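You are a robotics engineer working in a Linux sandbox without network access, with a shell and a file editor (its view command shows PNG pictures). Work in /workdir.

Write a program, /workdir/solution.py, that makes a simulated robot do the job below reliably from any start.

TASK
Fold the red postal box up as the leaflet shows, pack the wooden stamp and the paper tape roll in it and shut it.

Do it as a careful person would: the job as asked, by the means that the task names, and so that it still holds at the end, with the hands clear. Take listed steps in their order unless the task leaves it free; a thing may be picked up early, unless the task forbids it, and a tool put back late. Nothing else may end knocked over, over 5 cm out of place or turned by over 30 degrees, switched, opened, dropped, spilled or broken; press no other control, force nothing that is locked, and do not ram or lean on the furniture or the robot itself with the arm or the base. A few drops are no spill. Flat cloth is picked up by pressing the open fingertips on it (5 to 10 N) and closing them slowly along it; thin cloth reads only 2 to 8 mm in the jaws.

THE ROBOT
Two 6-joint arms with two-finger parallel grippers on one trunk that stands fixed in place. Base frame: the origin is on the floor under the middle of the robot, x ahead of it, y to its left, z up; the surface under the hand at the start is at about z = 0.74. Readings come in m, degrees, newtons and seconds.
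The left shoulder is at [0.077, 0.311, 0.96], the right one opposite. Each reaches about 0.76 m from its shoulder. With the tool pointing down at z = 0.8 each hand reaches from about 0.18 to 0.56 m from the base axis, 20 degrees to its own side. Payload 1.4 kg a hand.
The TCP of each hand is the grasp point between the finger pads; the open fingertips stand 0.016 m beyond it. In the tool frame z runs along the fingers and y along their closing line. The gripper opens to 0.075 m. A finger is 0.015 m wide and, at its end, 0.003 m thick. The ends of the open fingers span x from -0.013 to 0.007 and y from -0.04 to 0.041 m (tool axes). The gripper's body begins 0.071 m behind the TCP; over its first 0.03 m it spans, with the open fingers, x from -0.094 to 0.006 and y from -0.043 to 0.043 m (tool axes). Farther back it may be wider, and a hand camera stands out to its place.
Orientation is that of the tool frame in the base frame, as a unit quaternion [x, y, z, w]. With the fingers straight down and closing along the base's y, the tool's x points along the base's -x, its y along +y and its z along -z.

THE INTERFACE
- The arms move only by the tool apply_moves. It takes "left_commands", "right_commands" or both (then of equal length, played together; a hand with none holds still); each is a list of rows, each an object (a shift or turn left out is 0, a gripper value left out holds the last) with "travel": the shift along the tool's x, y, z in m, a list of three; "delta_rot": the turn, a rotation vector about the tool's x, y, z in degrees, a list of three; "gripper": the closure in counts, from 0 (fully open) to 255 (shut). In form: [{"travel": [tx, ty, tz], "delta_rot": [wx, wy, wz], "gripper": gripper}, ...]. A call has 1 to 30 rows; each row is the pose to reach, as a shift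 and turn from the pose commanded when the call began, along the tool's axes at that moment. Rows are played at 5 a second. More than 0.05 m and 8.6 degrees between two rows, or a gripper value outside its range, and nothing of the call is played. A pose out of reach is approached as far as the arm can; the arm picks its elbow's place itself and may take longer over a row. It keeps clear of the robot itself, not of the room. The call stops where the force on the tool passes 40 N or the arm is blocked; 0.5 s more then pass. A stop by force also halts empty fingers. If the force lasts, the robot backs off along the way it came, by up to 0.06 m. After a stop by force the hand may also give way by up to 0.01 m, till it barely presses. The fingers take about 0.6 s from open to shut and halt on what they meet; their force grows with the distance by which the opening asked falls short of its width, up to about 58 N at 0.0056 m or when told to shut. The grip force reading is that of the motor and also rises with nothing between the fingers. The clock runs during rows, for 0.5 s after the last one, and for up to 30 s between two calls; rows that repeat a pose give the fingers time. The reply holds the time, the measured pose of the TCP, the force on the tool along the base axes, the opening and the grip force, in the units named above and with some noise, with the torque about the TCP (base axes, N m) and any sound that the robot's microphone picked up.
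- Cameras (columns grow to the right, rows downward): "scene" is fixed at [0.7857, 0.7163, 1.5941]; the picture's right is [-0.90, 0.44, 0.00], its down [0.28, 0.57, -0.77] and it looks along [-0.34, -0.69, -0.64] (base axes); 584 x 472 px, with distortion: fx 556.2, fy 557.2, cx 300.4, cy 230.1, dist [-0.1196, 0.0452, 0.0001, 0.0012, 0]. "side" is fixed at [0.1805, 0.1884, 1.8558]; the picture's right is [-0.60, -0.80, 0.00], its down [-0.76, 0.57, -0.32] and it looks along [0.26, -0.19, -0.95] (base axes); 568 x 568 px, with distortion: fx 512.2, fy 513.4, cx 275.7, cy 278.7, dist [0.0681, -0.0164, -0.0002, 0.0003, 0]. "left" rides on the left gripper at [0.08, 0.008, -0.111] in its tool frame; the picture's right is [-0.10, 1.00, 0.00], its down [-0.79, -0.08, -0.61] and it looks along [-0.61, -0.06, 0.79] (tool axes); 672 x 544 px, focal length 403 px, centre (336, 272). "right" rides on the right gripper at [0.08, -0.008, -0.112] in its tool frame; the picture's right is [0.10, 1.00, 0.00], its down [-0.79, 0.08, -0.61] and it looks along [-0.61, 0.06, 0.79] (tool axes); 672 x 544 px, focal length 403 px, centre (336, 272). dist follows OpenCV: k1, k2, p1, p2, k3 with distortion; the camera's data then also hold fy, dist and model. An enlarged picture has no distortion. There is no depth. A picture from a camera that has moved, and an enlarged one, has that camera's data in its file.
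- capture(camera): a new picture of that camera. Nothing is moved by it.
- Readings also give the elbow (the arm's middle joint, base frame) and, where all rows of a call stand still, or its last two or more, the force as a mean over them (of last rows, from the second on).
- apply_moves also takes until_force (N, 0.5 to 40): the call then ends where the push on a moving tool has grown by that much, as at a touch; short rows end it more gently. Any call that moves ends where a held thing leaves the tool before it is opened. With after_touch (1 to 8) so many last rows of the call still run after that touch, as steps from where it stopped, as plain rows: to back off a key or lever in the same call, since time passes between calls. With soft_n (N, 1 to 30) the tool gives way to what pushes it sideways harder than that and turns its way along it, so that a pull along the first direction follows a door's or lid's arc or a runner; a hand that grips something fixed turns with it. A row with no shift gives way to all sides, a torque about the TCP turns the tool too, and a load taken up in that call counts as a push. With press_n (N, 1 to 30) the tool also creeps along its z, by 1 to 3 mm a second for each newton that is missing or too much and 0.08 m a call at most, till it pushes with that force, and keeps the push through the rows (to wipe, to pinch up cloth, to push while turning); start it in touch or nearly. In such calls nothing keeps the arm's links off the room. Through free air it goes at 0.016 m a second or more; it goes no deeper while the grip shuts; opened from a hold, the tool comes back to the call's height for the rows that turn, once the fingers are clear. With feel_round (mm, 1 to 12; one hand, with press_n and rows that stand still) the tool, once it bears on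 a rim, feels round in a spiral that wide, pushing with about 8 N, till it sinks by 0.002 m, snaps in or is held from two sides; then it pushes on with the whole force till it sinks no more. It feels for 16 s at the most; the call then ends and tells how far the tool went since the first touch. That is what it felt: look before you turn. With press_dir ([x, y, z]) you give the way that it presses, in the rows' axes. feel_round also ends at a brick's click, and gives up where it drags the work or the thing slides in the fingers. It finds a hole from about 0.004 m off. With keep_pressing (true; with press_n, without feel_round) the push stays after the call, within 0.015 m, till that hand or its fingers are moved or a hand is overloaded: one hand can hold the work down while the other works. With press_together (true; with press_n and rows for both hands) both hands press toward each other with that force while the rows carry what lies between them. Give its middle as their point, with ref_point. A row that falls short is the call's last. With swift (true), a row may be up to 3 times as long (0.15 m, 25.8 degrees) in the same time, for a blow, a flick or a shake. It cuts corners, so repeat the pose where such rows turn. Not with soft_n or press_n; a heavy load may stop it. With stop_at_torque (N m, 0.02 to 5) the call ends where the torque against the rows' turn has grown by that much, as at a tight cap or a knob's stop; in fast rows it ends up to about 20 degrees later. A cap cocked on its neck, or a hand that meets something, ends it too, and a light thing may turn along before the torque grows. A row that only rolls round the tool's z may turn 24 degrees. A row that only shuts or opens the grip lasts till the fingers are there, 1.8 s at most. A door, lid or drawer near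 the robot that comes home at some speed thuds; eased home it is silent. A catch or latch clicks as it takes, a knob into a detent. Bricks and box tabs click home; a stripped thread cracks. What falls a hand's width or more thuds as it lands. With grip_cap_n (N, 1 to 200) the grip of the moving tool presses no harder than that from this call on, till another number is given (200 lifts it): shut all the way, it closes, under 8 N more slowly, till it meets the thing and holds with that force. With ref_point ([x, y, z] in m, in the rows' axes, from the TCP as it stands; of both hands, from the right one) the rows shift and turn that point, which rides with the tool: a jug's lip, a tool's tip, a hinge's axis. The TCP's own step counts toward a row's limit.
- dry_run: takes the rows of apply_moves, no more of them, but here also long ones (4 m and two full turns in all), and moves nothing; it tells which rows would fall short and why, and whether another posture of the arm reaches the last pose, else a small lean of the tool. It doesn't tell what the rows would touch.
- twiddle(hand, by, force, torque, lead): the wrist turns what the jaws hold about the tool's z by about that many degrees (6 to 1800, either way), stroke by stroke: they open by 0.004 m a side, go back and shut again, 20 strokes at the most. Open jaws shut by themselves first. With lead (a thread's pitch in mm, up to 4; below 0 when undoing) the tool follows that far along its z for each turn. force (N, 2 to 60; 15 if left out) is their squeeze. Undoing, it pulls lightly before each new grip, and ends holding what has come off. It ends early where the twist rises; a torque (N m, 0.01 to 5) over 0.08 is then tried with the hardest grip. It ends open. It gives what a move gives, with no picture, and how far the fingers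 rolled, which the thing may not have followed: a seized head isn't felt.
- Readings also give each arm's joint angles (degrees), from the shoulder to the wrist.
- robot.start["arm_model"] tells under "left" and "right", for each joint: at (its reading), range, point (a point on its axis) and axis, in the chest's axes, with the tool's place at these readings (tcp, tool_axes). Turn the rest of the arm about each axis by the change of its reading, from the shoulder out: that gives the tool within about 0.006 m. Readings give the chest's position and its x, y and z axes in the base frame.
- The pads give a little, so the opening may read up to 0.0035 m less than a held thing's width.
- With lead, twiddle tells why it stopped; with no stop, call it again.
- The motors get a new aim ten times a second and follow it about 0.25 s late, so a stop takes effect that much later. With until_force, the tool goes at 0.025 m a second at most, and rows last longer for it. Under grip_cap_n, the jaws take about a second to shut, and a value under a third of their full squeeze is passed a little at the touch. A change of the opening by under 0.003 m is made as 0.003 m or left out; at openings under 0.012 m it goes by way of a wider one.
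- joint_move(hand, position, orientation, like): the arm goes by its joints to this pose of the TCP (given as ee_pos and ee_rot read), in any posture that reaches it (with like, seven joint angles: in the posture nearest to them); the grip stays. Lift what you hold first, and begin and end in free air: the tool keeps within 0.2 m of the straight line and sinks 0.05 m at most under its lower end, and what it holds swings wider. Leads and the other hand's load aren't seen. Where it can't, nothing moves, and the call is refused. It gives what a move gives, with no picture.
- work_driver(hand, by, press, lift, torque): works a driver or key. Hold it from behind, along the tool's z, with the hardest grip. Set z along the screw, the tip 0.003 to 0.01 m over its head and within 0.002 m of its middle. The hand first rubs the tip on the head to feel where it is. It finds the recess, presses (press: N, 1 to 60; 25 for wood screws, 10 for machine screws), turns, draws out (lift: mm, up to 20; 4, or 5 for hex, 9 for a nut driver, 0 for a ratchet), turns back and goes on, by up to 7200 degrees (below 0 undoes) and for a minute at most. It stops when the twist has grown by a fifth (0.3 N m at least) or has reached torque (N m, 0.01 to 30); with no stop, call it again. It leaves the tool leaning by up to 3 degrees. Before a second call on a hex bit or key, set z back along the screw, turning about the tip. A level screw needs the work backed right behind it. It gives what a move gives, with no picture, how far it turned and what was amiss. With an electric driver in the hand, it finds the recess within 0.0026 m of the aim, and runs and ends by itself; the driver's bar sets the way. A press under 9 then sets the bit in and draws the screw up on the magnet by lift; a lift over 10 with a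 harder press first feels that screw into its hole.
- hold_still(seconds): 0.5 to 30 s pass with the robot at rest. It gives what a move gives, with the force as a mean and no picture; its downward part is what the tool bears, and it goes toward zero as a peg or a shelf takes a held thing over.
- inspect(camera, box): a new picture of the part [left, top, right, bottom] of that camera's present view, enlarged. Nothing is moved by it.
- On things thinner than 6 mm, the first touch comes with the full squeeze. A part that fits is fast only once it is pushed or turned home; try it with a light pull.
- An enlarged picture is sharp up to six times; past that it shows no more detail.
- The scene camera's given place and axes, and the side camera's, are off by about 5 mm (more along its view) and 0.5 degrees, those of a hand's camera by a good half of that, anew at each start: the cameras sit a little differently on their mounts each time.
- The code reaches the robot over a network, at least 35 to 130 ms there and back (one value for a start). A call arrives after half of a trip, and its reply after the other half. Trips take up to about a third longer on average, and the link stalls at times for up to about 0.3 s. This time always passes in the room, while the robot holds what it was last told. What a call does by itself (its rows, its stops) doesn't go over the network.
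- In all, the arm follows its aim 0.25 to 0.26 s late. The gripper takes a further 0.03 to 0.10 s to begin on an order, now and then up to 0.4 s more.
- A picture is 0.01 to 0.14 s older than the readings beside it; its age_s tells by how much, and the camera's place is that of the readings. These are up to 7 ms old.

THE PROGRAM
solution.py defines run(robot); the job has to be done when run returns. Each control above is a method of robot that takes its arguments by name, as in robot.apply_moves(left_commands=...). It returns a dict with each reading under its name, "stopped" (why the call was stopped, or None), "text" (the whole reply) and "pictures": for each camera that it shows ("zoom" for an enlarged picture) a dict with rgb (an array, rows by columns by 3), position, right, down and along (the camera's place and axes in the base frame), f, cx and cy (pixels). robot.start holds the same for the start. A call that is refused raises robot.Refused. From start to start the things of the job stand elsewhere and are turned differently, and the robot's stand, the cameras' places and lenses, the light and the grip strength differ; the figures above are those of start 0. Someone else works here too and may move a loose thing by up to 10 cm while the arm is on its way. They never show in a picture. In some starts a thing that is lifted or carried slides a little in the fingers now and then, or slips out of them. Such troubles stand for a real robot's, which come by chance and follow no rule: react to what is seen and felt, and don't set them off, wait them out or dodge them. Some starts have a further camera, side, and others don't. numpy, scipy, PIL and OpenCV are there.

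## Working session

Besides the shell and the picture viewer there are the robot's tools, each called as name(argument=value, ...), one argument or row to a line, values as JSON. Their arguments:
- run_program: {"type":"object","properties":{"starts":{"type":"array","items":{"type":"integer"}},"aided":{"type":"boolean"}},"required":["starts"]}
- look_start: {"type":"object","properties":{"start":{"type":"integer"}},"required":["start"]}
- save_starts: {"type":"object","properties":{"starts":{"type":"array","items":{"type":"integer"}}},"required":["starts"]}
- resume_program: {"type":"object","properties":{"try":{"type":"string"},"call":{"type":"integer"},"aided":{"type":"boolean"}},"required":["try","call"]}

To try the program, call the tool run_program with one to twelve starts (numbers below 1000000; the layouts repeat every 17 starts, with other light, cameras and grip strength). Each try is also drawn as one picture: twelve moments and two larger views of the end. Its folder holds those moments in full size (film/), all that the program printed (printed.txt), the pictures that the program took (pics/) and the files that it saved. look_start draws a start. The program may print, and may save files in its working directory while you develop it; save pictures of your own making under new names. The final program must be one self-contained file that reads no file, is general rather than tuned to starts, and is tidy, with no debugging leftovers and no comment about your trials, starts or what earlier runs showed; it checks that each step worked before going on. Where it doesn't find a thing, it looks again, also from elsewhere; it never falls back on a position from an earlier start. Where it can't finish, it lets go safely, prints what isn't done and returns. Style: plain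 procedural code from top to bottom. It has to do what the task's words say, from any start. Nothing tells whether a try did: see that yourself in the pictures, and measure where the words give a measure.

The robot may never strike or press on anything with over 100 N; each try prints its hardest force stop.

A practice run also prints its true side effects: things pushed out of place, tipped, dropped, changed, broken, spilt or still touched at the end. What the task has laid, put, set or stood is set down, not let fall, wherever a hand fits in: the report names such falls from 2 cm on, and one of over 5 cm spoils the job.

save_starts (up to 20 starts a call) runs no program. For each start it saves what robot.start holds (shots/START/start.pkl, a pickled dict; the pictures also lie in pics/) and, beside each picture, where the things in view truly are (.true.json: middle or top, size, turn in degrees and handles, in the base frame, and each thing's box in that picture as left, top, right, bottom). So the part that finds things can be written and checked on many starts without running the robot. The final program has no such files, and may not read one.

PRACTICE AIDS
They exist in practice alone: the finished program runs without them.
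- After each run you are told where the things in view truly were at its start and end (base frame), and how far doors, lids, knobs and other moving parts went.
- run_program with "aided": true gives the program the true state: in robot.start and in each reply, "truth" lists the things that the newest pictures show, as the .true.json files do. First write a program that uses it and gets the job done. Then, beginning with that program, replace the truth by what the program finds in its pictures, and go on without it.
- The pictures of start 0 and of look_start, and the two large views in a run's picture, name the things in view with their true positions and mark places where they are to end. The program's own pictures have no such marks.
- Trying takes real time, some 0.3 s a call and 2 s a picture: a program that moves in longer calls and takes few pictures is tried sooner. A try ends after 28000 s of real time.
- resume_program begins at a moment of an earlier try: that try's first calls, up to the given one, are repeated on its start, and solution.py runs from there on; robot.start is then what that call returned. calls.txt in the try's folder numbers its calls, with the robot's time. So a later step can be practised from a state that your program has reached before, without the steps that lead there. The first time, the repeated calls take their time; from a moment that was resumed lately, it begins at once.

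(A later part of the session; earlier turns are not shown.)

```bash
cd /workdir; ls; cat solution.py; wc -l dev/*.py; cat dev/aided.py
```

```text
cals.pkl
cams.py
chk.py
dev
e1.py
e10.py
e11.py
e12.py
e13.py
e14.py
e15.py
e16.py
e17.py
e18.py
e2.py
e3.py
e4.py
e5.py
e6.py
e7.py
e8.py
e9.py
last.sh
lg.sh
ll.sh
pics
piv.py
rect.py
runs
sheet.py
shots
show.py
solution.py
start0
top.py
v0.py
v1.py
import sys; sys.path.insert(0,'/workdir/dev')
from aided import *
def run(robot):
    chain(robot)
   92 dev/aided.py
  373 dev/ctl.py
  110 dev/kin.py
  192 dev/model.py
  167 dev/off.py
  122 dev/rig.py
  559 dev/seq.py
 1615 total
from seq import *
import time
FRONT_X, LID_X = 0.384, 0.333
def thing(name):
    t=truth()[name]; G=S['gauge']
    return apply(G,[*t['centre'][:2],TABLE]), t['yaw']+yaw_of(G)
def grips_of(name,yaw,h,at):
    if name=='wooden stamp': return [(heading(yaw),54),(heading(yaw+90),42)]
    return [(np.cross([0,0,1],outward(h,at)),44)]
def outline_gap(T,p):
    L=apply(inv(T),p)[:2]
    if any(inside(PANELS[n][3],L[None])[0] for n in NAMES): return 0
    return np.linalg.norm(RIM[:,1:3]-L,axis=1).min()
def look(name):
    tag('look')
    stand_off({h:look_pose(h) for h in HANDS})
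    for h in HANDS: picture(h); true_angles()
    S['box']=true_box(); S['angles']=true_angles(); S['stage']=name
    log('LOOK',name,tline(),'t',S['r']['clock'],round(time.time()-S['t0']))
    pickle.dump(dict(name=name,angles=S['angles'],box=S['box'],pics={h:PICS[h] for h in HANDS},cams={h:hand(h)@mount(h) for h in HANDS},truth=truth(),gauge=S['gauge']),open(f"look_{S['n']:03d}.pkl",'wb'))
PICS={}
def picture(h,_p=picture):
    PICS[h]=_p(h); return PICS[h]
THINGS={'wooden stamp':34,'paper tape roll':22}
def regauge():
    S['gauge']=np.eye(4); S['gauge']=S['box']@inv(true_box()); log('gauge',(S['box'][:2,3]-truth()['red postal box']['centre'][:2])*1000,yaw_of(S['gauge']))
def off_by(to):
    D=inv(to)@S['box']
    return max(np.abs(D[:2,3]).max()/0.007,abs(yaw_of(D))/2.5)
def attempt(f,*a):
    S['heard']=''
    try: f(*a)
    except Failed as e:
        log('FAILED',f.__name__,str(e)[:80]); shot(w=0.2); let_go()
    look(f.__name__+' '+' '.join(x for x in a if isinstance(x,str)))
def prepare():
    setup(); S['box']=true_box(); S['told']={}; S['angles']={}
    swing(left=park_pose('left'),right=park_pose('right'))
    shot(w=0.35)
    survey(slice(0,4)); regauge()
    S['edge']=apply(S['box'],np.c_[RIM[:,1:3],0*RIM[:,0]])[:,0].min()+0.01
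    to=place(FRONT_X,0)
    path=[blend(S['box'],to,t) for t in np.linspace(0,1,6)]
    for name,r in THINGS.items():
      for _ in range(3):
        shot(w=0.35); at,yaw=thing(name)
        def free(p): return min(outline_gap(T,p) for T in path)>(r+30)/1000
        if free(at): break
        h='left' if at[1]>S['box'][1,3] else 'right'
        spot=min((np.array([x,SIGN[h]*y,TABLE]) for x in (0.33,0.37,0.41) for y in np.arange(0.22,0.42,0.02) if free([x,SIGN[h]*(y-0.015),TABLE])),key=lambda p:np.linalg.norm(p-at))
        log('aside',name,at,spot)
        try: shift_thing(h,at,grips_of(name,yaw,h,at),spot,14)
        except Failed as e: log('FAILED',str(e)[:50]); let_go()
        stand_off({h:park_pose(h)})
    for _ in range(3):
        if off_by(to)>1.5: attempt(drag,to)
    stand_off({h:park_pose(h) for h in HANDS})
    survey(); regauge()
    look('flat')
def pack():
    for name,v in (('wooden stamp',0.032),('paper tape roll',-0.034)):
      for _ in range(3):
        shot(w=0.35); at,yaw=thing(name); h='left' if at[1]>0 else 'right'
        if np.abs(apply(inv(S['box']),at)[:2]).max()<0.065: break
        attempt(shift_thing,h,at,grips_of(name,yaw,h,at),apply(S['box'],[0.005,v,0.003]),58)
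        log(truth().get(name))
def A(n): return S['angles'].get(n,0)
def until(done,x,f,*a,tries=3):
    for _ in range(tries):
        if done(): return
        if x and off_by(place(x,0))>1: attempt(carry,place(x,0))
        attempt(f,*a)
    need(done(),f.__name__)
def shut_x(): return np.clip(S['edge']+0.068,0.335,0.352)
STEPS=[('prepare',prepare),
 ('right side',lambda:until(lambda:A('right side')>81,0,side,'right')),('left side',lambda:until(lambda:A('left side')>81,0,side,'left')),
 ('right front ear',lambda:until(lambda:A('right front ear')>75,FRONT_X,ear,'right','front')),('left front ear',lambda:until(lambda:A('left front ear')>75,FRONT_X,ear,'left','front')),
 ('tip front',lambda:until(lambda:A('front')>22,FRONT_X,tip_front)),('roll',lambda:until(lambda:A('front')>84 and A('inner')>80,FRONT_X,roll_over,'right',tries=2)),
 ('right back ear',lambda:until(lambda:A('right back ear')>75,LID_X,back_ear,'right')),('left back ear',lambda:until(lambda:A('left back ear')>75,LID_X,back_ear,'left')),
 ('tip back',lambda:until(lambda:A('back')>20,LID_X,tip_back)),('flap',lambda:until(lambda:A('flap')>48,LID_X,lambda:lid_panel('right','flap',A('back'),122,A('flap')),tries=2)),
 ('right wing',lambda:until(lambda:A('right wing')>83,LID_X,lambda:lid_panel('right','right wing',A('back'),156,A('right wing')),tries=2)),
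 ('left wing',lambda:until(lambda:A('left wing')>83,LID_X,lambda:lid_panel('left','left wing',A('back'),156,A('left wing')),tries=2)),
 ('carry2',lambda:off_by(place(shut_x(),0))>1 and attempt(carry,place(shut_x(),0))),('pack',pack),('shut',lambda:attempt(shut,A('back')))]
def chain(robot,first='prepare',last='shut',resume=None):
    begin(robot,resume); S['t0']=time.time()
    names=[n for n,_ in STEPS]
    try:
        for n,f in STEPS[names.index(first):names.index(last)+1]:
            log('STEP',n); f()
    except Failed as e:
        log('GAVE UP',str(e)[:100]); shot(w=0.2)
    snap()
```

```bash
cd /workdir/dev; cat kin.py model.py
```

```text
import numpy as np
from scipy.spatial.transform import Rotation

HANDS = ("left", "right")
JOINTS = [0, 1, 3, 4, 5, 6]
ARM = {}


def unit(v):
    v = np.asarray(v, float)
    return v / np.linalg.norm(v)


def rot(vec):
    x, y, z = vec
    a = (x * x + y * y + z * z) ** 0.5
    if a < 1e-12:
        return np.eye(3)
    k = np.array([[0, -z, y], [z, 0, -x], [-y, x, 0]]) / a
    return np.eye(3) + np.sin(a) * k + (1 - np.cos(a)) * (k @ k)


def turn(axis, degrees):
    return rot(unit(axis) * np.radians(degrees))


def rotvec(R):
    w = np.array([R[2, 1] - R[1, 2], R[0, 2] - R[2, 0], R[1, 0] - R[0, 1]]) / 2
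    s, c = np.linalg.norm(w), (np.trace(R) - 1) / 2
    if s < 1e-4:
        return w if c > 0 else Rotation.from_matrix(R).as_rotvec()
    return w * np.arctan2(s, c) / s


def pose(p=(0, 0, 0), R=None):
    T = np.eye(4)
    T[:3, 3] = p
    if R is not None:
        T[:3, :3] = R
    return T


def inv(T):
    return pose(-T[:3, :3].T @ T[:3, 3], T[:3, :3].T)


def apply(T, pts):
    return np.asarray(pts, float) @ T[:3, :3].T + T[:3, 3]


def load_arms(start):
    chest = np.round(start["chest position"], 3)
    for h in HANDS:
        m = start["arm_model"][h]
        axes = Rotation.from_matrix(np.array(m["tool_axes"]).T).as_matrix()
        ARM[h] = dict(at=np.radians(m["at"])[JOINTS], range=np.radians(m["range"])[JOINTS],
                      point=np.array(m["point"])[JOINTS] + chest,
                      axis=np.array([unit(m["axis"][j]) for j in JOINTS]),
                      tool=pose(np.array(m["tcp"]) + chest, axes))


def forward(h, q):
    """Tool pose, joint points and joint axes at joint angles q."""
    arm = ARM[h]
    R, p = np.eye(3), np.zeros(3)
    points, axes = np.empty((6, 3)), np.empty((6, 3))
    for j in range(6):
        points[j], axes[j] = R @ arm["point"][j] + p, R @ arm["axis"][j]
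        R = R @ rot(arm["axis"][j] * (q[j] - arm["at"][j]))
        p = points[j] - R @ arm["point"][j]
    return pose(p, R) @ arm["tool"], points, axes


def jacobian(T, points, axes):
    return np.vstack([np.cross(axes, T[:3, 3] - points).T, axes.T])


def inverse(h, T, q, steps=30, shift=0):
    """Joint angles for tool pose T, found from q, and by how much (m) they miss it."""
    q = np.array(q, float)
    lo, hi = ARM[h]["range"].T + shift
    w = np.array([1, 1, 1, 0.2, 0.2, 0.2])
    for _ in range(steps):
        F, points, axes = forward(h, q)
        e = np.r_[T[:3, 3] - F[:3, 3], rotvec(T[:3, :3] @ F[:3, :3].T)] * w
        if np.linalg.norm(e) < 1e-5:
            break
        J = jacobian(F, points, axes) * w[:, None]
        dq = np.linalg.solve(J.T @ J + 1e-5 * np.eye(6), J.T @ e)
        q = np.clip(q + dq * min(1, 0.5 / (np.abs(dq).max() + 1e-9)), lo, hi)
    return q, np.linalg.norm(e)


def read_pose(r, h):
    return pose(r[h + "_ee_pos"], Rotation.from_quat(r[h + "_ee_rot"]).as_matrix())


def read_joints(r, h):
    return np.radians(r[h + "_joint angles"])[JOINTS]


def frame(z, x):
    """Orientation with its z along z and its x as near to x as it can be."""
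    z = unit(z)
    x = unit(np.asarray(x, float) - z * np.dot(x, z))
    return np.column_stack([x, np.cross(z, x), z])


def blend(A, B, t):
    return pose(A[:3, 3] + t * (B[:3, 3] - A[:3, 3]), rot(t * rotvec(B[:3, :3] @ A[:3, :3].T)) @ A[:3, :3])
import cv2
import numpy as np
from kin import *

HALF = 0.0014


def blank():
    """Panels of the blank, lying flat: name -> parent, hinge point, hinge axis, outline (mm; x to the lid, y to the left)."""
    def both(half):
        return half + [(x, -y) for x, y in half[::-1]]
    panels = {
        "base": (None, (0, 0), (0, 1), both([(-69.2, 81.6), (69.2, 81.6)])),
        "front": ("base", (-69.2, 0), (0, 1), both([(-117.1, 82.4), (-75, 82.4), (-69.2, 81.2)])),
        "top": ("front", (-117.1, 0), (0, 1), both([(-123.8, 78.1), (-117.1, 78.3)])),
        "inner": ("top", (-123.8, 0), (0, 1), both([(-168.4, 26.5), (-171.2, 29), (-171.2, 60), (-168.4, 62.5), (-168.4, 75.3), (-123.8, 78.1)])),
        "back": ("base", (69.2, 0), (0, -1), both([(69.2, 81), (117.1, 81)])),
        "lid": ("back", (117.1, 0), (0, -1), both([(117.1, 77.2), (243.8, 77.2)])),
        "flap": ("lid", (243.8, 0), (0, -1), both([(243.8, 71.6), (283.2, 60)])),
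    }
    for h, s in (("left", 1), ("right", -1)):
        def own(pts):
            return [(x, s * y) for x, y in pts[::s]]
        panels[h + " side"] = ("base", (0, s * 81.6), (s, 0), own([(-66, 128.4), (66, 128.4), (66, 81.6), (-66, 81.6)]))
        panels[h + " front ear"] = (h + " side", (-65.7, 0), (0, 1), own([(-124.5, 116.4), (-105, 126.6), (-66, 126.6), (-66, 84), (-124.5, 84)]))
        panels[h + " back ear"] = (h + " side", (65.7, 0), (0, -1), own([(66, 126.6), (101, 126.6), (120.5, 116.4), (120.5, 84), (66, 84)]))
        panels[h + " wing"] = ("lid", (0, s * 76.8), (s, 0), own([(122.8, 76.8), (124.4, 84), (129.5, 92), (138, 100), (150, 107.7), (166, 116), (222, 116), (236.8, 76.8)]))
    return {n: (p, np.array([*o, 0]) / 1000 + [0, 0, HALF], np.array([*a, 0.0]), np.array(pts) / 1000) for n, (p, o, a, pts) in panels.items()}


PANELS = blank()
NAMES = list(PANELS)
SLOTS = [np.array([(-64.5, a), (-59.8, a), (-59.8, b), (-64.5, b)]) / 1000 for a, b in ((26.6, 63), (-63, -26.6))]


def panel_poses(angles):
    """Where each panel's flat place has gone, in the box's frame, with the creases at these angles (degrees)."""
    poses = {}
    for n, (parent, origin, axis, _) in PANELS.items():
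        R = turn(axis, angles.get(n, 0.0))
        poses[n] = poses[parent] @ pose(origin - R @ origin, R) if parent else np.eye(4)
    return poses


def inside(poly, pts):
    a, b = poly, np.roll(poly, -1, 0)
    x, y = pts[:, :1], pts[:, 1:2]
    dy = np.where(b[:, 1] == a[:, 1], 1e-12, b[:, 1] - a[:, 1])
    return (((a[:, 1] > y) != (b[:, 1] > y)) & (x < a[:, 0] + (y - a[:, 1]) * (b[:, 0] - a[:, 0]) / dy)).sum(1) % 2 == 1


def rim_samples(spacing=0.003):
    """Points along the cut edges of the blank: panel number, flat place, outward normal."""
    rows = []
    for i, n in enumerate(NAMES):
        for poly in [PANELS[n][3]] + (SLOTS if n == "base" else []):
            for a, b in zip(poly, np.roll(poly, -1, 0)):
                k = max(1, int(np.linalg.norm(b - a) / spacing))
                d = unit(b - a)
                rows += [(i, *(a + (b - a) * (j + 0.5) / k), -d[1], d[0]) for j in range(k)]
    rows = np.array(rows)
    beyond = rows[:, 1:3] + 0.0007 * rows[:, 3:5]
    joined = np.any([inside(PANELS[n][3], beyond) for n in NAMES], 0) & ~np.any([inside(s, beyond) for s in SLOTS], 0)
    return rows, joined


RIM, JOINED = rim_samples()


def camera_pose(pic):
    return pose(pic["position"], Rotation.from_matrix(np.column_stack([pic["right"], pic["down"], pic["along"]])).as_matrix())


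def project(pic, pts):
    """Pixels of points given in the camera's frame."""
    z = np.maximum(pts[..., 2], 1e-3)
    x, y = pts[..., 0] / z, pts[..., 1] / z
    if "dist" in pic:
        k1, k2, p1, p2, k3 = pic["dist"]
        r2 = np.minimum(x * x + y * y, 1.0)
        g = 1 + r2 * (k1 + r2 * (k2 + r2 * k3))
        x, y = x * g + 2 * p1 * x * y + p2 * (r2 + 2 * x * x), y * g + p1 * (r2 + 2 * y * y) + 2 * p2 * x * y
    return np.stack([pic["f"] * x + pic["cx"] - 0.5, pic.get("fy", pic["f"]) * y + pic["cy"] - 0.5], -1)


def sample(img, px):
    return cv2.remap(img, px[..., 0].astype(np.float32), px[..., 1].astype(np.float32), cv2.INTER_LINEAR, borderMode=cv2.BORDER_REPLICATE)


def redness(rgb):
    """About 1 on the red card, 0 elsewhere; and a mask of the dark grey robot."""
    f = cv2.GaussianBlur(rgb.astype(np.float32), (0, 0), 0.6)
    r, g, b = f[..., 0], f[..., 1], f[..., 2]
    red = np.clip(((r - g) - (g - b)) / (r + 25), -0.2, 0.7)
    grey = ((r - g) < 0.25 * r + 3) & (f.max(2) < 110) & ((r - b) < 25)
    grey = cv2.dilate(cv2.morphologyEx(grey.astype(np.uint8), cv2.MORPH_OPEN, np.ones((9, 9))), np.ones((5, 5)))
    return red, grey


def flat_probes():
    """Points on the flat blank (weight 1) and round about it (weight -1)."""
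    pts = np.mgrid[-0.2:0.32:0.011, -0.16:0.161:0.01].reshape(2, -1).T
    on = np.any([inside(PANELS[n][3], pts) for n in NAMES], 0)
    near = np.linalg.norm(pts[:, None] - RIM[~JOINED, 1:3], axis=2).min(1) < 0.03
    return np.c_[pts, np.full(len(pts), 2 * HALF)][near], np.where(on, 1.0, -1.0)[near]


PROBES, PROBE_SIGN = flat_probes()


def look_up(img, px):
    """The picture's values at these pixels; 0 outside it."""
    flat = px.reshape(-1, px.shape[-2], 2).astype(np.float32)
    return cv2.remap(img, flat[..., 0], flat[..., 1], cv2.INTER_LINEAR).reshape(px.shape[:-1] + img.shape[2:])


def red_map(rgb, blur):
    """1 on red card, -1 on anything else but the robot."""
    red, grey = redness(rgb)
    return cv2.GaussianBlur(np.where(grey > 0, 0, np.clip((red - 0.25) * 8, -1, 1)).astype(np.float32), (0, 0), blur)


def aim_at_flat(pic, box_in_cam):
    """The blank's pose in the picture, when the camera may be turned by some degrees from where it is thought."""
    seen = red_map(pic["rgb"], 4)
    grid = np.mgrid[-3:4, -3:4, -2:3].reshape(3, -1).T
    for step in (0.05, 0.017):
        turns = Rotation.from_rotvec(grid * step).as_matrix()
        score = look_up(seen, project(pic, apply(box_in_cam, PROBES) @ turns.transpose(0, 2, 1))) @ PROBE_SIGN
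        box_in_cam = pose(R=turns[np.argmax(score - np.abs(grid).sum(1))]) @ box_in_cam
    return box_in_cam


def fit_flat(pic, box_in_cam, reaches=(24, 16, 10, 6, 4, 4), sigma=(0.02, 0.1)):
    red, grey = redness(pic["rgb"])
    rim = RIM[~JOINED]
    P = np.c_[rim[:, 1:3], np.full(len(rim), 2 * HALF)]
    N = np.c_[rim[:, 3:5], np.zeros(len(rim))]
    T, T0 = box_in_cam.copy(), box_in_cam
    H, W = red.shape
    for reach in reaches:
        C = apply(T, P)
        px = project(pic, C)
        tang = project(pic, apply(T, P + 1e-4 * np.cross([0, 0, 1], N))) - px
        out = project(pic, apply(T, P + 1e-4 * N)) - px
        n = np.c_[tang[:, 1], -tang[:, 0]]
        n *= (np.sign((n * out).sum(1)) / (np.linalg.norm(n, axis=1) + 1e-12))[:, None]
        s = np.arange(-reach - 3, reach + 3.01, 0.5)
        line = px[:, None] + s[None, :, None] * n[:, None]
        v = sample(red, line)
        bad = (sample(grey.astype(np.float32), line) > 0) | (line[..., 0] < 1) | (line[..., 1] < 1) | (line[..., 0] > W - 2) | (line[..., 1] > H - 2)
        d = np.zeros_like(v)
        d[:, 3:-3] = v[:, :-6] - v[:, 6:]
        d[cv2.dilate(bad.astype(np.uint8), np.ones((1, 9))) > 0] = 0
        k = np.argmax(d * np.exp(-0.5 * (s / reach) ** 2), 1).clip(1, len(s) - 2)
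        i = np.arange(len(k))
        a, b, c = d[i, k - 1], d[i, k], d[i, k + 1]
        off = s[k] + 0.25 * np.clip((a - c) / np.minimum(a - 2 * b + c, -1e-6), -1, 1)
        ok = (b > 0.18) & (C[:, 2] > 0.03) & ~bad[:, len(s) // 2]
        target = px + off[:, None] * n
        if ok.sum() < 8:
            return T, 0, 9, target[ok]
        for _ in range(4):
            C = apply(T, P[ok])
            p0 = project(pic, C)
            res = ((target[ok] - p0) * n[ok]).sum(1)
            mid = np.array([0, 0, 0.15])
            J = np.stack([((project(pic, C + 1e-5 * (e if j < 3 else np.cross(e, C - mid))) - p0) * n[ok]).sum(1) / 1e-5
                          for j, e in enumerate(np.r_[np.eye(3), np.eye(3)])], 1)
            w = 1 / (1 + (res / (reach / 5)) ** 2) / (reach / 3) ** 2
            D = T @ inv(T0)
            prior = np.diag(np.repeat(1 / np.array(sigma) ** 2, 3))
            x = np.r_[apply(D, mid) - mid, rotvec(D[:3, :3])]
            dx = np.linalg.solve(J.T @ (J * w[:, None]) + prior, J.T @ (w * res) - prior @ x)
            R = rot(dx[3:])
            T = pose(mid - R @ mid + dx[:3], R) @ T
    return T, int(ok.sum()), float(np.median(np.abs(res))), target[ok]


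def draw(pic, T, angles={}, pts=None, img=None, col=(0, 255, 255)):
    im = np.ascontiguousarray(pic["rgb"][..., ::-1]) if img is None else img
    poses = panel_poses(angles)
    for n in NAMES:
        for poly in [PANELS[n][3]] + (SLOTS if n == "base" else []):
            for a, b in zip(poly, np.roll(poly, -1, 0)):
                C = apply(T @ poses[n], [[*a, 2 * HALF], [*b, 2 * HALF]])
                if C[:, 2].min() > 0.02:
                    p = (project(pic, C) * 8).round().astype(int)
                    cv2.line(im, tuple(map(int, p[0])), tuple(map(int, p[1])), col, 1, cv2.LINE_AA, 3)
    if pts is not None:
        for p in pts: cv2.circle(im, tuple(int(x) for x in (p * 8).round()), 10, (255, 0, 0), -1, cv2.LINE_AA, 3)
    return im
```

```bash
cd /workdir/dev; cat rig.py ctl.py
```

```text
import pickle, copy, os, glob, re
import numpy; numpy.set_printoptions(suppress=True)
import numpy as np
from kin import *

S = {}
LOG = []
_f = []

def log(*a):
    if not _f: _f.append(open('log.txt', 'a'))
    s = ' '.join(np.array2string(x, precision=4, suppress_small=True, max_line_width=200) if isinstance(x, np.ndarray) else (f'{x:.4g}' if isinstance(x, float) else str(x)) for x in a)
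    _f[0].write(f"[{S.get('n',0)}] " + s + '\n'); _f[0].flush()

def short(n): return ''.join(w[0] for w in n.replace('red postal box', '').split()) or 'box'

def truth(r=None):
    r = r or S['r']
    return {t['name'].replace('red postal box ', ''): t for t in r.get('truth', [])}

def tline(r=None):
    th = truth(r)
    out = []
    for n, t in th.items():
        if 'now' in t:
            if abs(t['now'] - S.setdefault('told', {}).get(n, 0)) > 1.5:
                S['told'][n] = t['now']; out.append(f"{n.replace('left ','L').replace('right ','R').replace(' ','')}={t['now']:.0f}")
        elif n == 'red postal box':
            b = f"box={t['centre'][0]:.3f},{t['centre'][1]:.3f},{t['yaw']+90:.0f},t{t['tilt']}"
            if S.get('toldbox') != b: out.insert(0, b)
            S['toldbox'] = b
    return ' '.join(out)

def begin(robot, resume=None):
    S['robot'] = robot
    if resume:
        d = glob.glob(f'/workdir/runs/{resume[0]:03d}_*')[0]
        st = pickle.load(open(f'{d}/st/{resume[1]}.pkl', 'rb'))
        S.update(st['S']); ARM.update(st['ARM'])
        S['r'] = robot.start
        if 'left_ee_pos' not in robot.start: S['r'] = dict(st['S']['r'], truth=robot.start.get('truth', []))
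        os.makedirs('st', exist_ok=True)
        return
    r = robot.start
    load_arms(r)
    S.update(r=r, n=0, heard='', holding=False, adrift=False, cmd={h: read_pose(r, h) for h in HANDS}, grip={h: 0 for h in HANDS}, start={k: v for k, v in r.items()})
    os.makedirs('st', exist_ok=True)
    snap()

def snap():
    d = {k: v for k, v in S.items() if k not in ('robot', 'start')}
    d['r'] = {k: v for k, v in S['r'].items() if k != 'pictures'}
    pickle.dump(dict(S=d, ARM=ARM), open(f"st/{S['n']}.pkl", 'wb'))

def call(name, **kw):
    snap()
    S['n'] += 1
    r = getattr(S['robot'], name)(**kw)
    if 'left_ee_pos' in r: S['r'] = r
    else: S['r'] = dict(S['r'], truth=r.get('truth', []))
    if r.get('stopped'): log('STOPPED', r['stopped'][:90])
    for k in r:
        if not (k.startswith(('left_', 'right_', 'chest')) or 'joints allow' in k or 'times;' in k or k.startswith(('stops so far', 'stopped')) or k in ('text', 'clock', 'truth', 'pictures', 'taken')): log('KEY', k[:40], str(r[k])[:110])
    return r

def picture(cam, box=None):
    r = call('inspect', camera=cam, box=[int(b) for b in box]) if box is not None else call('capture', camera=cam)
    return r['pictures']['zoom' if box is not None else cam]

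def meas(h): return read_pose(S['r'], h)

def play(paths, grips={}, **kw):
    """Command the hands through these poses (hand -> list, all of one length), with these closures (hand -> list)."""
    todo = [({**S["cmd"], **{h: p[i] for h, p in paths.items()}}, {h: int(g[i]) for h, g in grips.items()})
            for i in range(len(next(iter(paths.values()))))]
    movers, hitches = list(paths), 0
    while todo:
        rows, last = [], S["cmd"]
        for poses, closure in todo:
            n = max(steps_between(last[h], poses[h], 0.048, 8.4) for h in HANDS)
            rows += [({h: blend(last[h], poses[h], (j + 1) / n) for h in HANDS}, closure) for j in range(n)]
            last = poses
        args = {h + "_commands": [] for h in movers}
        for poses, closure in rows[:30]:
            for h in movers:
                D = inv(S["cmd"][h]) @ poses[h]
                row = dict(travel=D[:3, 3].tolist(), delta_rot=np.degrees(rotvec(D[:3, :3])).tolist())
                args[h + "_commands"].append(dict(row, gripper=closure[h]) if h in closure else row)
        r = call("apply_moves", **args, **kw)
        short = " ".join(str(v) for k, v in r.items() if "out of reach" in k)
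        row = re.search(r"row (\d+)", r["stopped"] or short)
        done = int(row.group(1)) if row else len(rows[:30])
        S["cmd"] = {h: meas(h) for h in HANDS} if r["stopped"] else dict(rows[done - 1][0])
        S["grip"].update(rows[done - 1][1])
        S["heard"] += str(r.get("heard", ""))
        todo = rows[done:]
        if r["stopped"] or short:
            S["adrift"] = True
            hitches += 1
        if r["stopped"]:
            if "left the tool" not in r["stopped"] or S["holding"]:
                raise Failed(r["stopped"])
            movers, todo = HANDS, rows[done - 1:]
        if hitches > 4 or max(map(float, re.findall(r"short by ([\d.]+) m", short)), default=0) > 0.008:
            raise Failed("a hand fell short of its aim")


def steps_between(A, B, step, ang):
    return int(max(1, np.ceil(np.linalg.norm(B[:3, 3] - A[:3, 3]) / step - 1e-6), np.ceil(np.degrees(np.linalg.norm(rotvec(B[:3, :3] @ A[:3, :3].T))) / ang - 1e-6)))

class Failed(Exception):
    """A step did not go as it should."""

Abort = Failed

def ang(n):
    t = truth().get(n)
    return t['now'] if t else float('nan')

def need(c, what=''):
    if not c:
        log('ABORT', what); raise Abort(what)
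from rig import *
from model import *
from scipy.optimize import least_squares

TABLE = 0.74
TIP = np.array([0.0, 0.0, 0.016])
SIGN = {"left": 1, "right": -1}
MASSES = ((1.5, 1), (1.0, 2), (0.45, 3), (0.4, 4), (0.6, 5))
CAL_SIGMA = np.r_[[0.04] * 6, [0.004] * 3, [0.012] * 3, 0, 0.002, 0.004, 0.012, 0.012, 0, [0.005] * 3]


def gravity(h, q):
    F, p, a = forward(h, q)
    centres = [(p[1] + p[2]) / 2, (p[2] + p[3]) / 2, p[4], p[5], p[5] + 0.05 * F[:3, 2]]
    tau = np.zeros(6)
    for (m, last), c in zip(MASSES, centres):
        d = c - p[:last + 1]
        tau[:last + 1] += 9.81 * m * (d[:, 0] * a[:last + 1, 1] - d[:, 1] * a[:last + 1, 0])
    return tau


def twist(x, about=np.zeros(3)):
    R = rot(x[3:6])
    return pose(about - R @ about + x[:3], R)


def true_pose(h, q, cal=None, tau=None):
    cal = S["cal"][h] if cal is None else cal
    tau = gravity(h, q) if tau is None else tau
    return twist(cal[6:12], ARM[h]["point"][0]) @ forward(h, q + cal[:6] + cal[12:18] * tau)[0]


def joints(h):
    return inverse(h, meas(h), read_joints(S["r"], h), 3)[0]


def hand(h, push=None):
    """Best guess of where the tool truly is, while it pushes with this force (box frame)."""
    q = joints(h)
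    tau = gravity(h, q)
    if push is not None:
        tau = tau + yield_to(h, q, S["box"][:3, :3] @ push) * STIFFNESS
    return S["fix"][h] @ true_pose(h, q, tau=tau)


def solve(h, T, q):
    """Joint readings at which the tool truly has pose T, and the miss."""
    cal = S["cal"][h]
    N = inv(twist(cal[6:12], ARM[h]["point"][0])) @ inv(S["fix"][h]) @ T
    for _ in range(2):
        shift = cal[:6] + cal[12:18] * gravity(h, q)
        q, miss = inverse(h, N, q + shift, 40, shift)
        q = q - shift
    return q, miss


def mount(h, cal=None):
    cal = S["cal"][h] if cal is None else cal
    return twist(np.r_[0, 0, 0, cal[18:21]], TIP) @ S["mount"][h]


def fingertips(rgb):
    v = cv2.GaussianBlur(rgb[..., 0].astype(np.float32), (0, 0), 0.5)
    out = []
    for x0, x1 in ((190, 290), (400, 490)):
        sub = v[170:290, x0:x1]
        lo, hi = np.percentile(sub[-25:], 8), np.percentile(sub[:20], 50)
        n, lab, st, _ = cv2.connectedComponentsWithStats((sub < lo + 0.35 * (hi - lo)).astype(np.uint8))
        if n < 2 or hi - lo < 45:
            return None
        k = 1 + np.argmax(st[1:, 4])
        top = st[k, 1]
        cx = int(round(np.nonzero(lab[:top + 6] == k)[1].mean()))
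        if not (5 <= top < 100 and 10 <= cx < x1 - x0 - 11):
            return None
        patch = sub[top - 4:top + 8, cx - 10:cx + 11]
        bg, fg = np.median(patch[:2]), np.percentile(patch, 5)
        cover = np.clip((bg - patch) / (bg - fg + 1e-6), 0, 1)
        cover[cover < 0.15] = 0
        y = np.interp(15, np.cumsum(cover.sum(1)), np.arange(12) + 0.5)
        w = cover * np.clip(y + 2 - np.arange(12), 0, 1)[:, None]
        out.append([x0 + cx - 10 + w.sum(0) @ np.arange(21) / (w.sum() + 1e-9), 170 + top - 4 + y])
    return np.array(out)


def mount_from_tips(pic, given, tips):
    marks = np.array([[0.0047, -0.0398, 0.0155], [0.0047, 0.0398, 0.0155]])
    sigma = np.repeat([0.004, 0.005], 3)
    def res(x):
        return np.r_[(project(pic, apply(inv(twist(x * sigma, given[:3, 3]) @ given), marks)) - tips).ravel() / 0.3, x]
    return twist(least_squares(res, np.zeros(6)).x * sigma, given[:3, 3]) @ given


STIFFNESS = np.array([80.0, 80.0, 80.0, 10.0, 11.0, 10.0])


def yield_to(h, q, force, at=TIP):
    """By how much the soft joints give way when the point `at` of the tool pushes with this force."""
    F, points, axes = forward(h, q)
    return np.cross(axes, apply(F, at) - points) @ force / STIFFNESS


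def drive(paths, grips=None, lead=1.0, push={}, at={}, **kw):
    """Play joint paths (hand -> list of joint readings), leading each joint by its friction."""
    rows = {}
    for h, qs in paths.items():
        last, way = S["aim"][h] if h in push else joints(h), S["way"][h]
        lo, hi = ARM[h]["range"].T
        out = []
        force = np.asarray(push.get(h, np.zeros(3)), float) @ S["box"][:3, :3].T
        for i, q in enumerate(qs):
            f = force[min(i, len(force) - 1)] if force.ndim == 2 else force
            d = q - last
            moved = np.abs(d) > 0.0012
            way = np.where(moved, np.sign(d), way)
            last = np.where(moved, q, last)
            out.append(forward(h, np.clip(q + lead * way * S["friction"][h] + yield_to(h, q, f, at.get(h, TIP)), lo + 0.01, hi - 0.01))[0])
        S["way"][h], S["aim"][h] = way, qs[-1]
        rows[h] = out
    n = max(len(p) for p in rows.values())
    def filled(items):
        return list(items) + [items[-1]] * (n - len(items))
    play({h: filled(p) for h, p in rows.items()}, {h: filled(np.atleast_1d(g)) for h, g in (grips or {}).items()}, **kw)


def goal(h):
    return S["fix"][h] @ true_pose(h, S["aim"][h])


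def move(left=None, right=None, grips=None, step=0.02, ang=6, hold=0, **kw):
    """Straight lines through true poses."""
    tg = {h: (list(t) if isinstance(t, (list, tuple)) else [t]) for h, t in (("left", left), ("right", right)) if t is not None}
    if not tg:
        return
    prev = {h: goal(h) for h in tg}
    paths = {h: [] for h in tg}
    q = {h: S["aim"][h] for h in tg}
    worst = 0
    for k in range(max(len(t) for t in tg.values())):
        nxt = {h: t[min(k, len(t) - 1)] for h, t in tg.items()}
        n = max(steps_between(prev[h], nxt[h], step, ang) for h in tg)
        for h in tg:
            for i in range(n):
                q[h], miss = solve(h, blend(prev[h], nxt[h], (i + 1) / n), q[h])
                worst = max(worst, miss)
                paths[h].append(q[h])
        prev = nxt
    if worst > 0.001: log("MISS", worst, {h: np.degrees(v).round() for h, v in q.items()})
    return drive({h: p + [p[-1]] * hold for h, p in paths.items()}, grips, **kw)


SEED = np.radians([20, 40, 90, 30, 90, 0])


def swing(grips=None, hold=0, lead=1.0, **tg):
    """Joint-space move to true poses or joint readings."""
    ends = {}
    for h, T in tg.items():
        q, miss = (T, 0) if np.ndim(T) == 1 else solve(h, T, SEED)
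        if miss > 0.001: log("MISS", h, miss, np.degrees(q).round())
        ends[h] = S["aim"][h], q
    n = max(max(steps_between(forward(h, a)[0], forward(h, b)[0], 0.035, 7), int(np.abs(b - a).max() / 0.12) + 1) for h, (a, b) in ends.items())
    return drive({h: [a + (b - a) * (i + 1) / n for i in range(n)] + [b] * hold for h, (a, b) in ends.items()}, grips, lead)


def aloof(h, T):
    """A pose above and outside T, from which the hand can swing freely."""
    return pose([0, SIGN[h] * 0.05, np.clip(0.9 - tip_of(T)[2], 0, 0.05)]) @ T


def reach_in(grips, **targets):
    swing(**{h: aloof(h, T) for h, T in targets.items()}, grips=grips)
    move(**targets, step=0.035)


def stand_off(poses):
    """Go to these poses from wherever the hands are."""
    low = {h: aloof(h, goal(h)) for h in poses if abs(goal(h)[1, 3]) < 0.17 or goal(h)[2, 3] < 0.87}
    if low:
        move(**low, step=0.035)
    swing(**poses, grips={h: 0 for h in poses}, hold=2)
    if S["adrift"]:
        resync()


def tool(tip, z, x):
    R = frame(z, x)
    return pose(np.asarray(tip, float) - R @ TIP, R)


def tip_of(T):
    return apply(T, TIP)


def in_box(T):
    return S["box"] @ T


def setup():
    r = S["r"]
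    S.update(views=[], places=[], cal={h: np.zeros(21) for h in HANDS}, fix={h: np.eye(4) for h in HANDS}, way={h: np.zeros(6) for h in HANDS},
             aim={h: joints(h) for h in HANDS}, friction={h: np.radians([0.2, 0.85, 0.5, 0.5, 0.6, 0.5]) for h in HANDS},
             fixed={c: {k: v for k, v in p.items() if k != "rgb"} for c, p in r["pictures"].items() if c not in HANDS},
             mount={h: inv(meas(h)) @ camera_pose(r["pictures"][h]) for h in HANDS})


def park_pose(h):
    return tool([0.27, 0.40 * SIGN[h], 0.93], [0, 0, -1], [-1, 0, 0])


def look_pose(h):
    s = SIGN[h]
    return tool([0.335, s * 0.19, 0.985], lean(24, [12, -s * 21]), [-0.1, s, 0])


def grip(h, closure, cap):
    play({h: [S["cmd"][h]]}, {h: [closure]}, grip_cap_n=cap)
    call("hold_still", seconds=0.8)


HULL = np.array([(x, y, z) for y in (-1, 1) for x, y, z in ((0, 42 * y, 16), (6, 64 * y, -53), (-94, 64 * y, -53), (-94, 43 * y, -86), (108, 20 * y, -104), (108, 20 * y, -135), (-44, 29 * y, -166))]) / 1000


def off_bench(h, q):
    """Room between the hand and the robot's own bench."""
    pts = apply(forward(h, q)[0], HULL)
    return np.maximum(pts[:, 0] - 0.16, pts[:, 2] - 0.85).min()


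def survey_poses(h):
    """Postures from which the hand's camera sees the blank, as unlike each other as the work will ask for."""
    s = SIGN[h]
    out = []
    for (u, v), lean, side, roll, dist in (((0.03, 0.0), 10, 0, 0, 0.15), ((-0.04, 0.03), 10, 0, 70, 0.11), ((-0.03, 0.05), 40, 0, 60, 0.12), ((0.06, 0.02), 40, 0, 0, 0.12),
                                           ((0.10, 0.03), 25, 20, -60, 0.12), ((0.0, 0.03), 40, -25, -60, 0.12), ((-0.08, 0.03), 5, 15, -60, 0.11), ((0.0, 0.07), 15, -25, 0, 0.10)):
        spot = apply(S["box"], [u, s * v, 0])
        out_dir = unit((spot - ARM[h]["point"][0]) * [1, 1, 0])
        across = np.cross([0, 0, 1], out_dir)
        for more in (0, 10, 20, 30):
            R = turn(out_dir, s * side) @ turn(across, -(lean + more)) @ frame([0, 0, -1], -out_dir) @ turn([0, 0, 1], s * roll)
            T = pose(spot - R @ unit([-0.25, 0, 1]) * dist - R @ [0.04, 0, 0], R)
            T[2, 3] = max(T[2, 3], TABLE + 0.085)
            q, miss = solve(h, T, SEED)
            lo, hi = ARM[h]["range"].T
            if miss < 1e-4 and np.all((q > lo + 0.1) & (q < hi - 0.1)) and q[2] > 0.4 and off_bench(h, q) > 0.03:
                out.append(q)
                break
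    return out


def calibrate():
    """Fit both arms' errors, and the places where the blank has lain, to the blank as the hands' cameras saw it."""
    views, places = S["views"], S["places"]
    def unpack(x):
        shifts = x[42:].reshape(-1, 3)
        return ({h: x[21 * i:21 * i + 21] * CAL_SIGMA for i, h in enumerate(HANDS)},
                [T @ twist(np.r_[d[:2] * 0.02, 0, 0, 0, d[2] * 0.05]) for T, d in zip(places, shifts)])
    taus = [gravity(h, q) for h, q, _, _ in views]
    def errors(x):
        cal, lain = unpack(x)
        out = []
        for (h, q, seen, k), tau in zip(views, taus):
            F = true_pose(h, q, cal[h], tau)
            G = lain[k] @ inv(seen) @ inv(mount(h, cal[h]))
            out.append(np.r_[(tip_of(F) - tip_of(G)) / 0.0007, rotvec(F[:3, :3] @ G[:3, :3].T) / 0.004])
        return np.array(out)
    fit = least_squares(lambda x: np.r_[errors(x).ravel(), x], np.zeros(42 + 3 * len(places)), loss="soft_l1", f_scale=2, max_nfev=25)
    S["cal"], lain = unpack(fit.x)
    S["box"] = lain[-1]
    return errors(fit.x) * np.repeat([0.7, 0.23], 3)


def survey(pick=slice(None)):
    S["places"].append(S["box"])
    for h in HANDS:
        tips, lags = [], []
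        for q in survey_poses(h)[pick]:
            before = joints(h)
            swing(**{h: q}, hold=2, lead=0, grips={h: 0})
            pic = picture(h)
            now = joints(h)
            lags.append(np.where(np.abs(q - before) > 0.05, (q - now) * np.sign(q - before), np.nan))
            seen, n, res, pts = fit_flat(pic, aim_at_flat(pic, inv(hand(h) @ mount(h)) @ S["box"]))
            if n > 150 and res < 0.45:
                S["views"].append((h, now, seen, len(S["places"]) - 1))
            else: log('bad fit', h, n, res)
            t = fingertips(pic["rgb"])
            if t is not None:
                tips.append(t)
        if len(S["places"]) == 1:
            S["mount"][h] = mount_from_tips(pic, S["mount"][h], np.median(tips, 0))
        log(h, "friction", np.degrees(np.nanmean(lags, 0)).round(2), len(tips))
        swing(**{h: park_pose(h)})
    e = calibrate()
    log("cal rms", e.std(0).round(2), "max", np.abs(e).max(0).round(2), len(e))


def true_box():
    t = truth()["red postal box"]
    return S.get("gauge", np.eye(4)) @ pose([*t["centre"][:2], TABLE], turn([0, 0, 1], t["yaw"] + 90))


TRUE_NAME = {n: {"front": "front wall", "top": "wall top", "inner": "inner wall", "back": "back wall", "flap": "lid flap"}.get(n, n.replace("wing", "lid wing")) for n in NAMES[1:]}


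def true_angles():
    th = truth()
    S.setdefault("true", {}).update({n: th[t]["now"] for n, t in TRUE_NAME.items() if t in th})
    return dict(S["true"])


def let_go():
    """Open the hands a little and draw them back the way their fingers point."""
    S["holding"] = False
    for h in HANDS:
        S["aim"][h] = joints(h)
    opening = {h: counts(min(75, 1000 * S["r"][h + "_opening"] + 14)) if S["r"][h + "_opening"] > 0.0012 else 255 for h in HANDS}
    drive({h: [S["aim"][h]] * 4 for h in HANDS}, opening, lead=0, grip_cap_n=200)
    move(**{h: [goal(h) @ pose([0, 0, -0.03]), pose([0, 0, 0.05]) @ goal(h) @ pose([0, 0, -0.04])] for h in HANDS if tip_of(goal(h))[2] < TABLE + 0.15})


def resync():
    """Tell both arms their poses outright, once a stop or a shortfall has left the commanded ones in doubt."""
    for h in HANDS:
        T, like = S["cmd"][h], np.insert(np.degrees(S["aim"][h]), 2, 0)
        call("joint_move", hand=h, position=T[:3, 3].tolist(), orientation=Rotation.from_matrix(T[:3, :3]).as_quat().tolist(), like=like.tolist())
        log("resync", h, (meas(h)[:3, 3] - T[:3, 3]) * 1000)
    S["adrift"] = False


def where(h):
    T = inv(S["box"]) @ hand(h)
    G = inv(S["box"]) @ goal(h)
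    return f"{h[0]} tip {(tip_of(T) * 1000).round(1)} lag {((tip_of(T) - tip_of(G)) * 1000).round(1)} F {(np.array(S['r'][h + '_contact_force']) @ S['box'][:3, :3]).round(1)} op {S['r'][h + '_opening']}"


def B(tip_mm, z, x):
    return in_box(tool(np.array(tip_mm, float) / 1000, z, x))


def shot(cam="scene", at=(0, 0, 20), w=0.17):
    pic = S["fixed"][cam]
    C = apply(inv(camera_pose(pic)) @ S["box"], np.array(at) / 1000)
    px = project(pic, C)
    r = min(w * pic["f"] / C[2], 200)
    W, H = (584, 472) if cam == "scene" else (568, 568)
    px = np.clip(px, [r + 1, r + 1], [W - r - 1, H - r - 1])
    return picture(cam, [px[0] - r, px[1] - r, px[0] + r, px[1] + r])


def settle(h, tol=0.001, tries=3):
    for _ in range(tries):
        if np.linalg.norm(tip_of(hand(h)) - tip_of(goal(h))) < tol:
            break
        drive({h: [S["aim"][h]] * 2})


def counts(opening_mm):
    return int(round(255 * (1 - opening_mm / 75)))


def pad(p, z, x, facing, opening):
    """Pose that puts the end of the pad which faces this way at p (mm, box frame)."""
    T = B(p, z, x)
    s = np.sign(T[:3, 1] @ S["box"][:3, :3] @ np.array(facing, float))
    T[:3, 3] += s * opening / 2000 * T[:3, 1]
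    return T


def lean(deg, toward):
    """Tool direction: down, with the fingertips leading toward this level direction."""
    a = np.radians(deg)
    return np.r_[np.sin(a) * unit(toward[:2]), -np.cos(a)]
```

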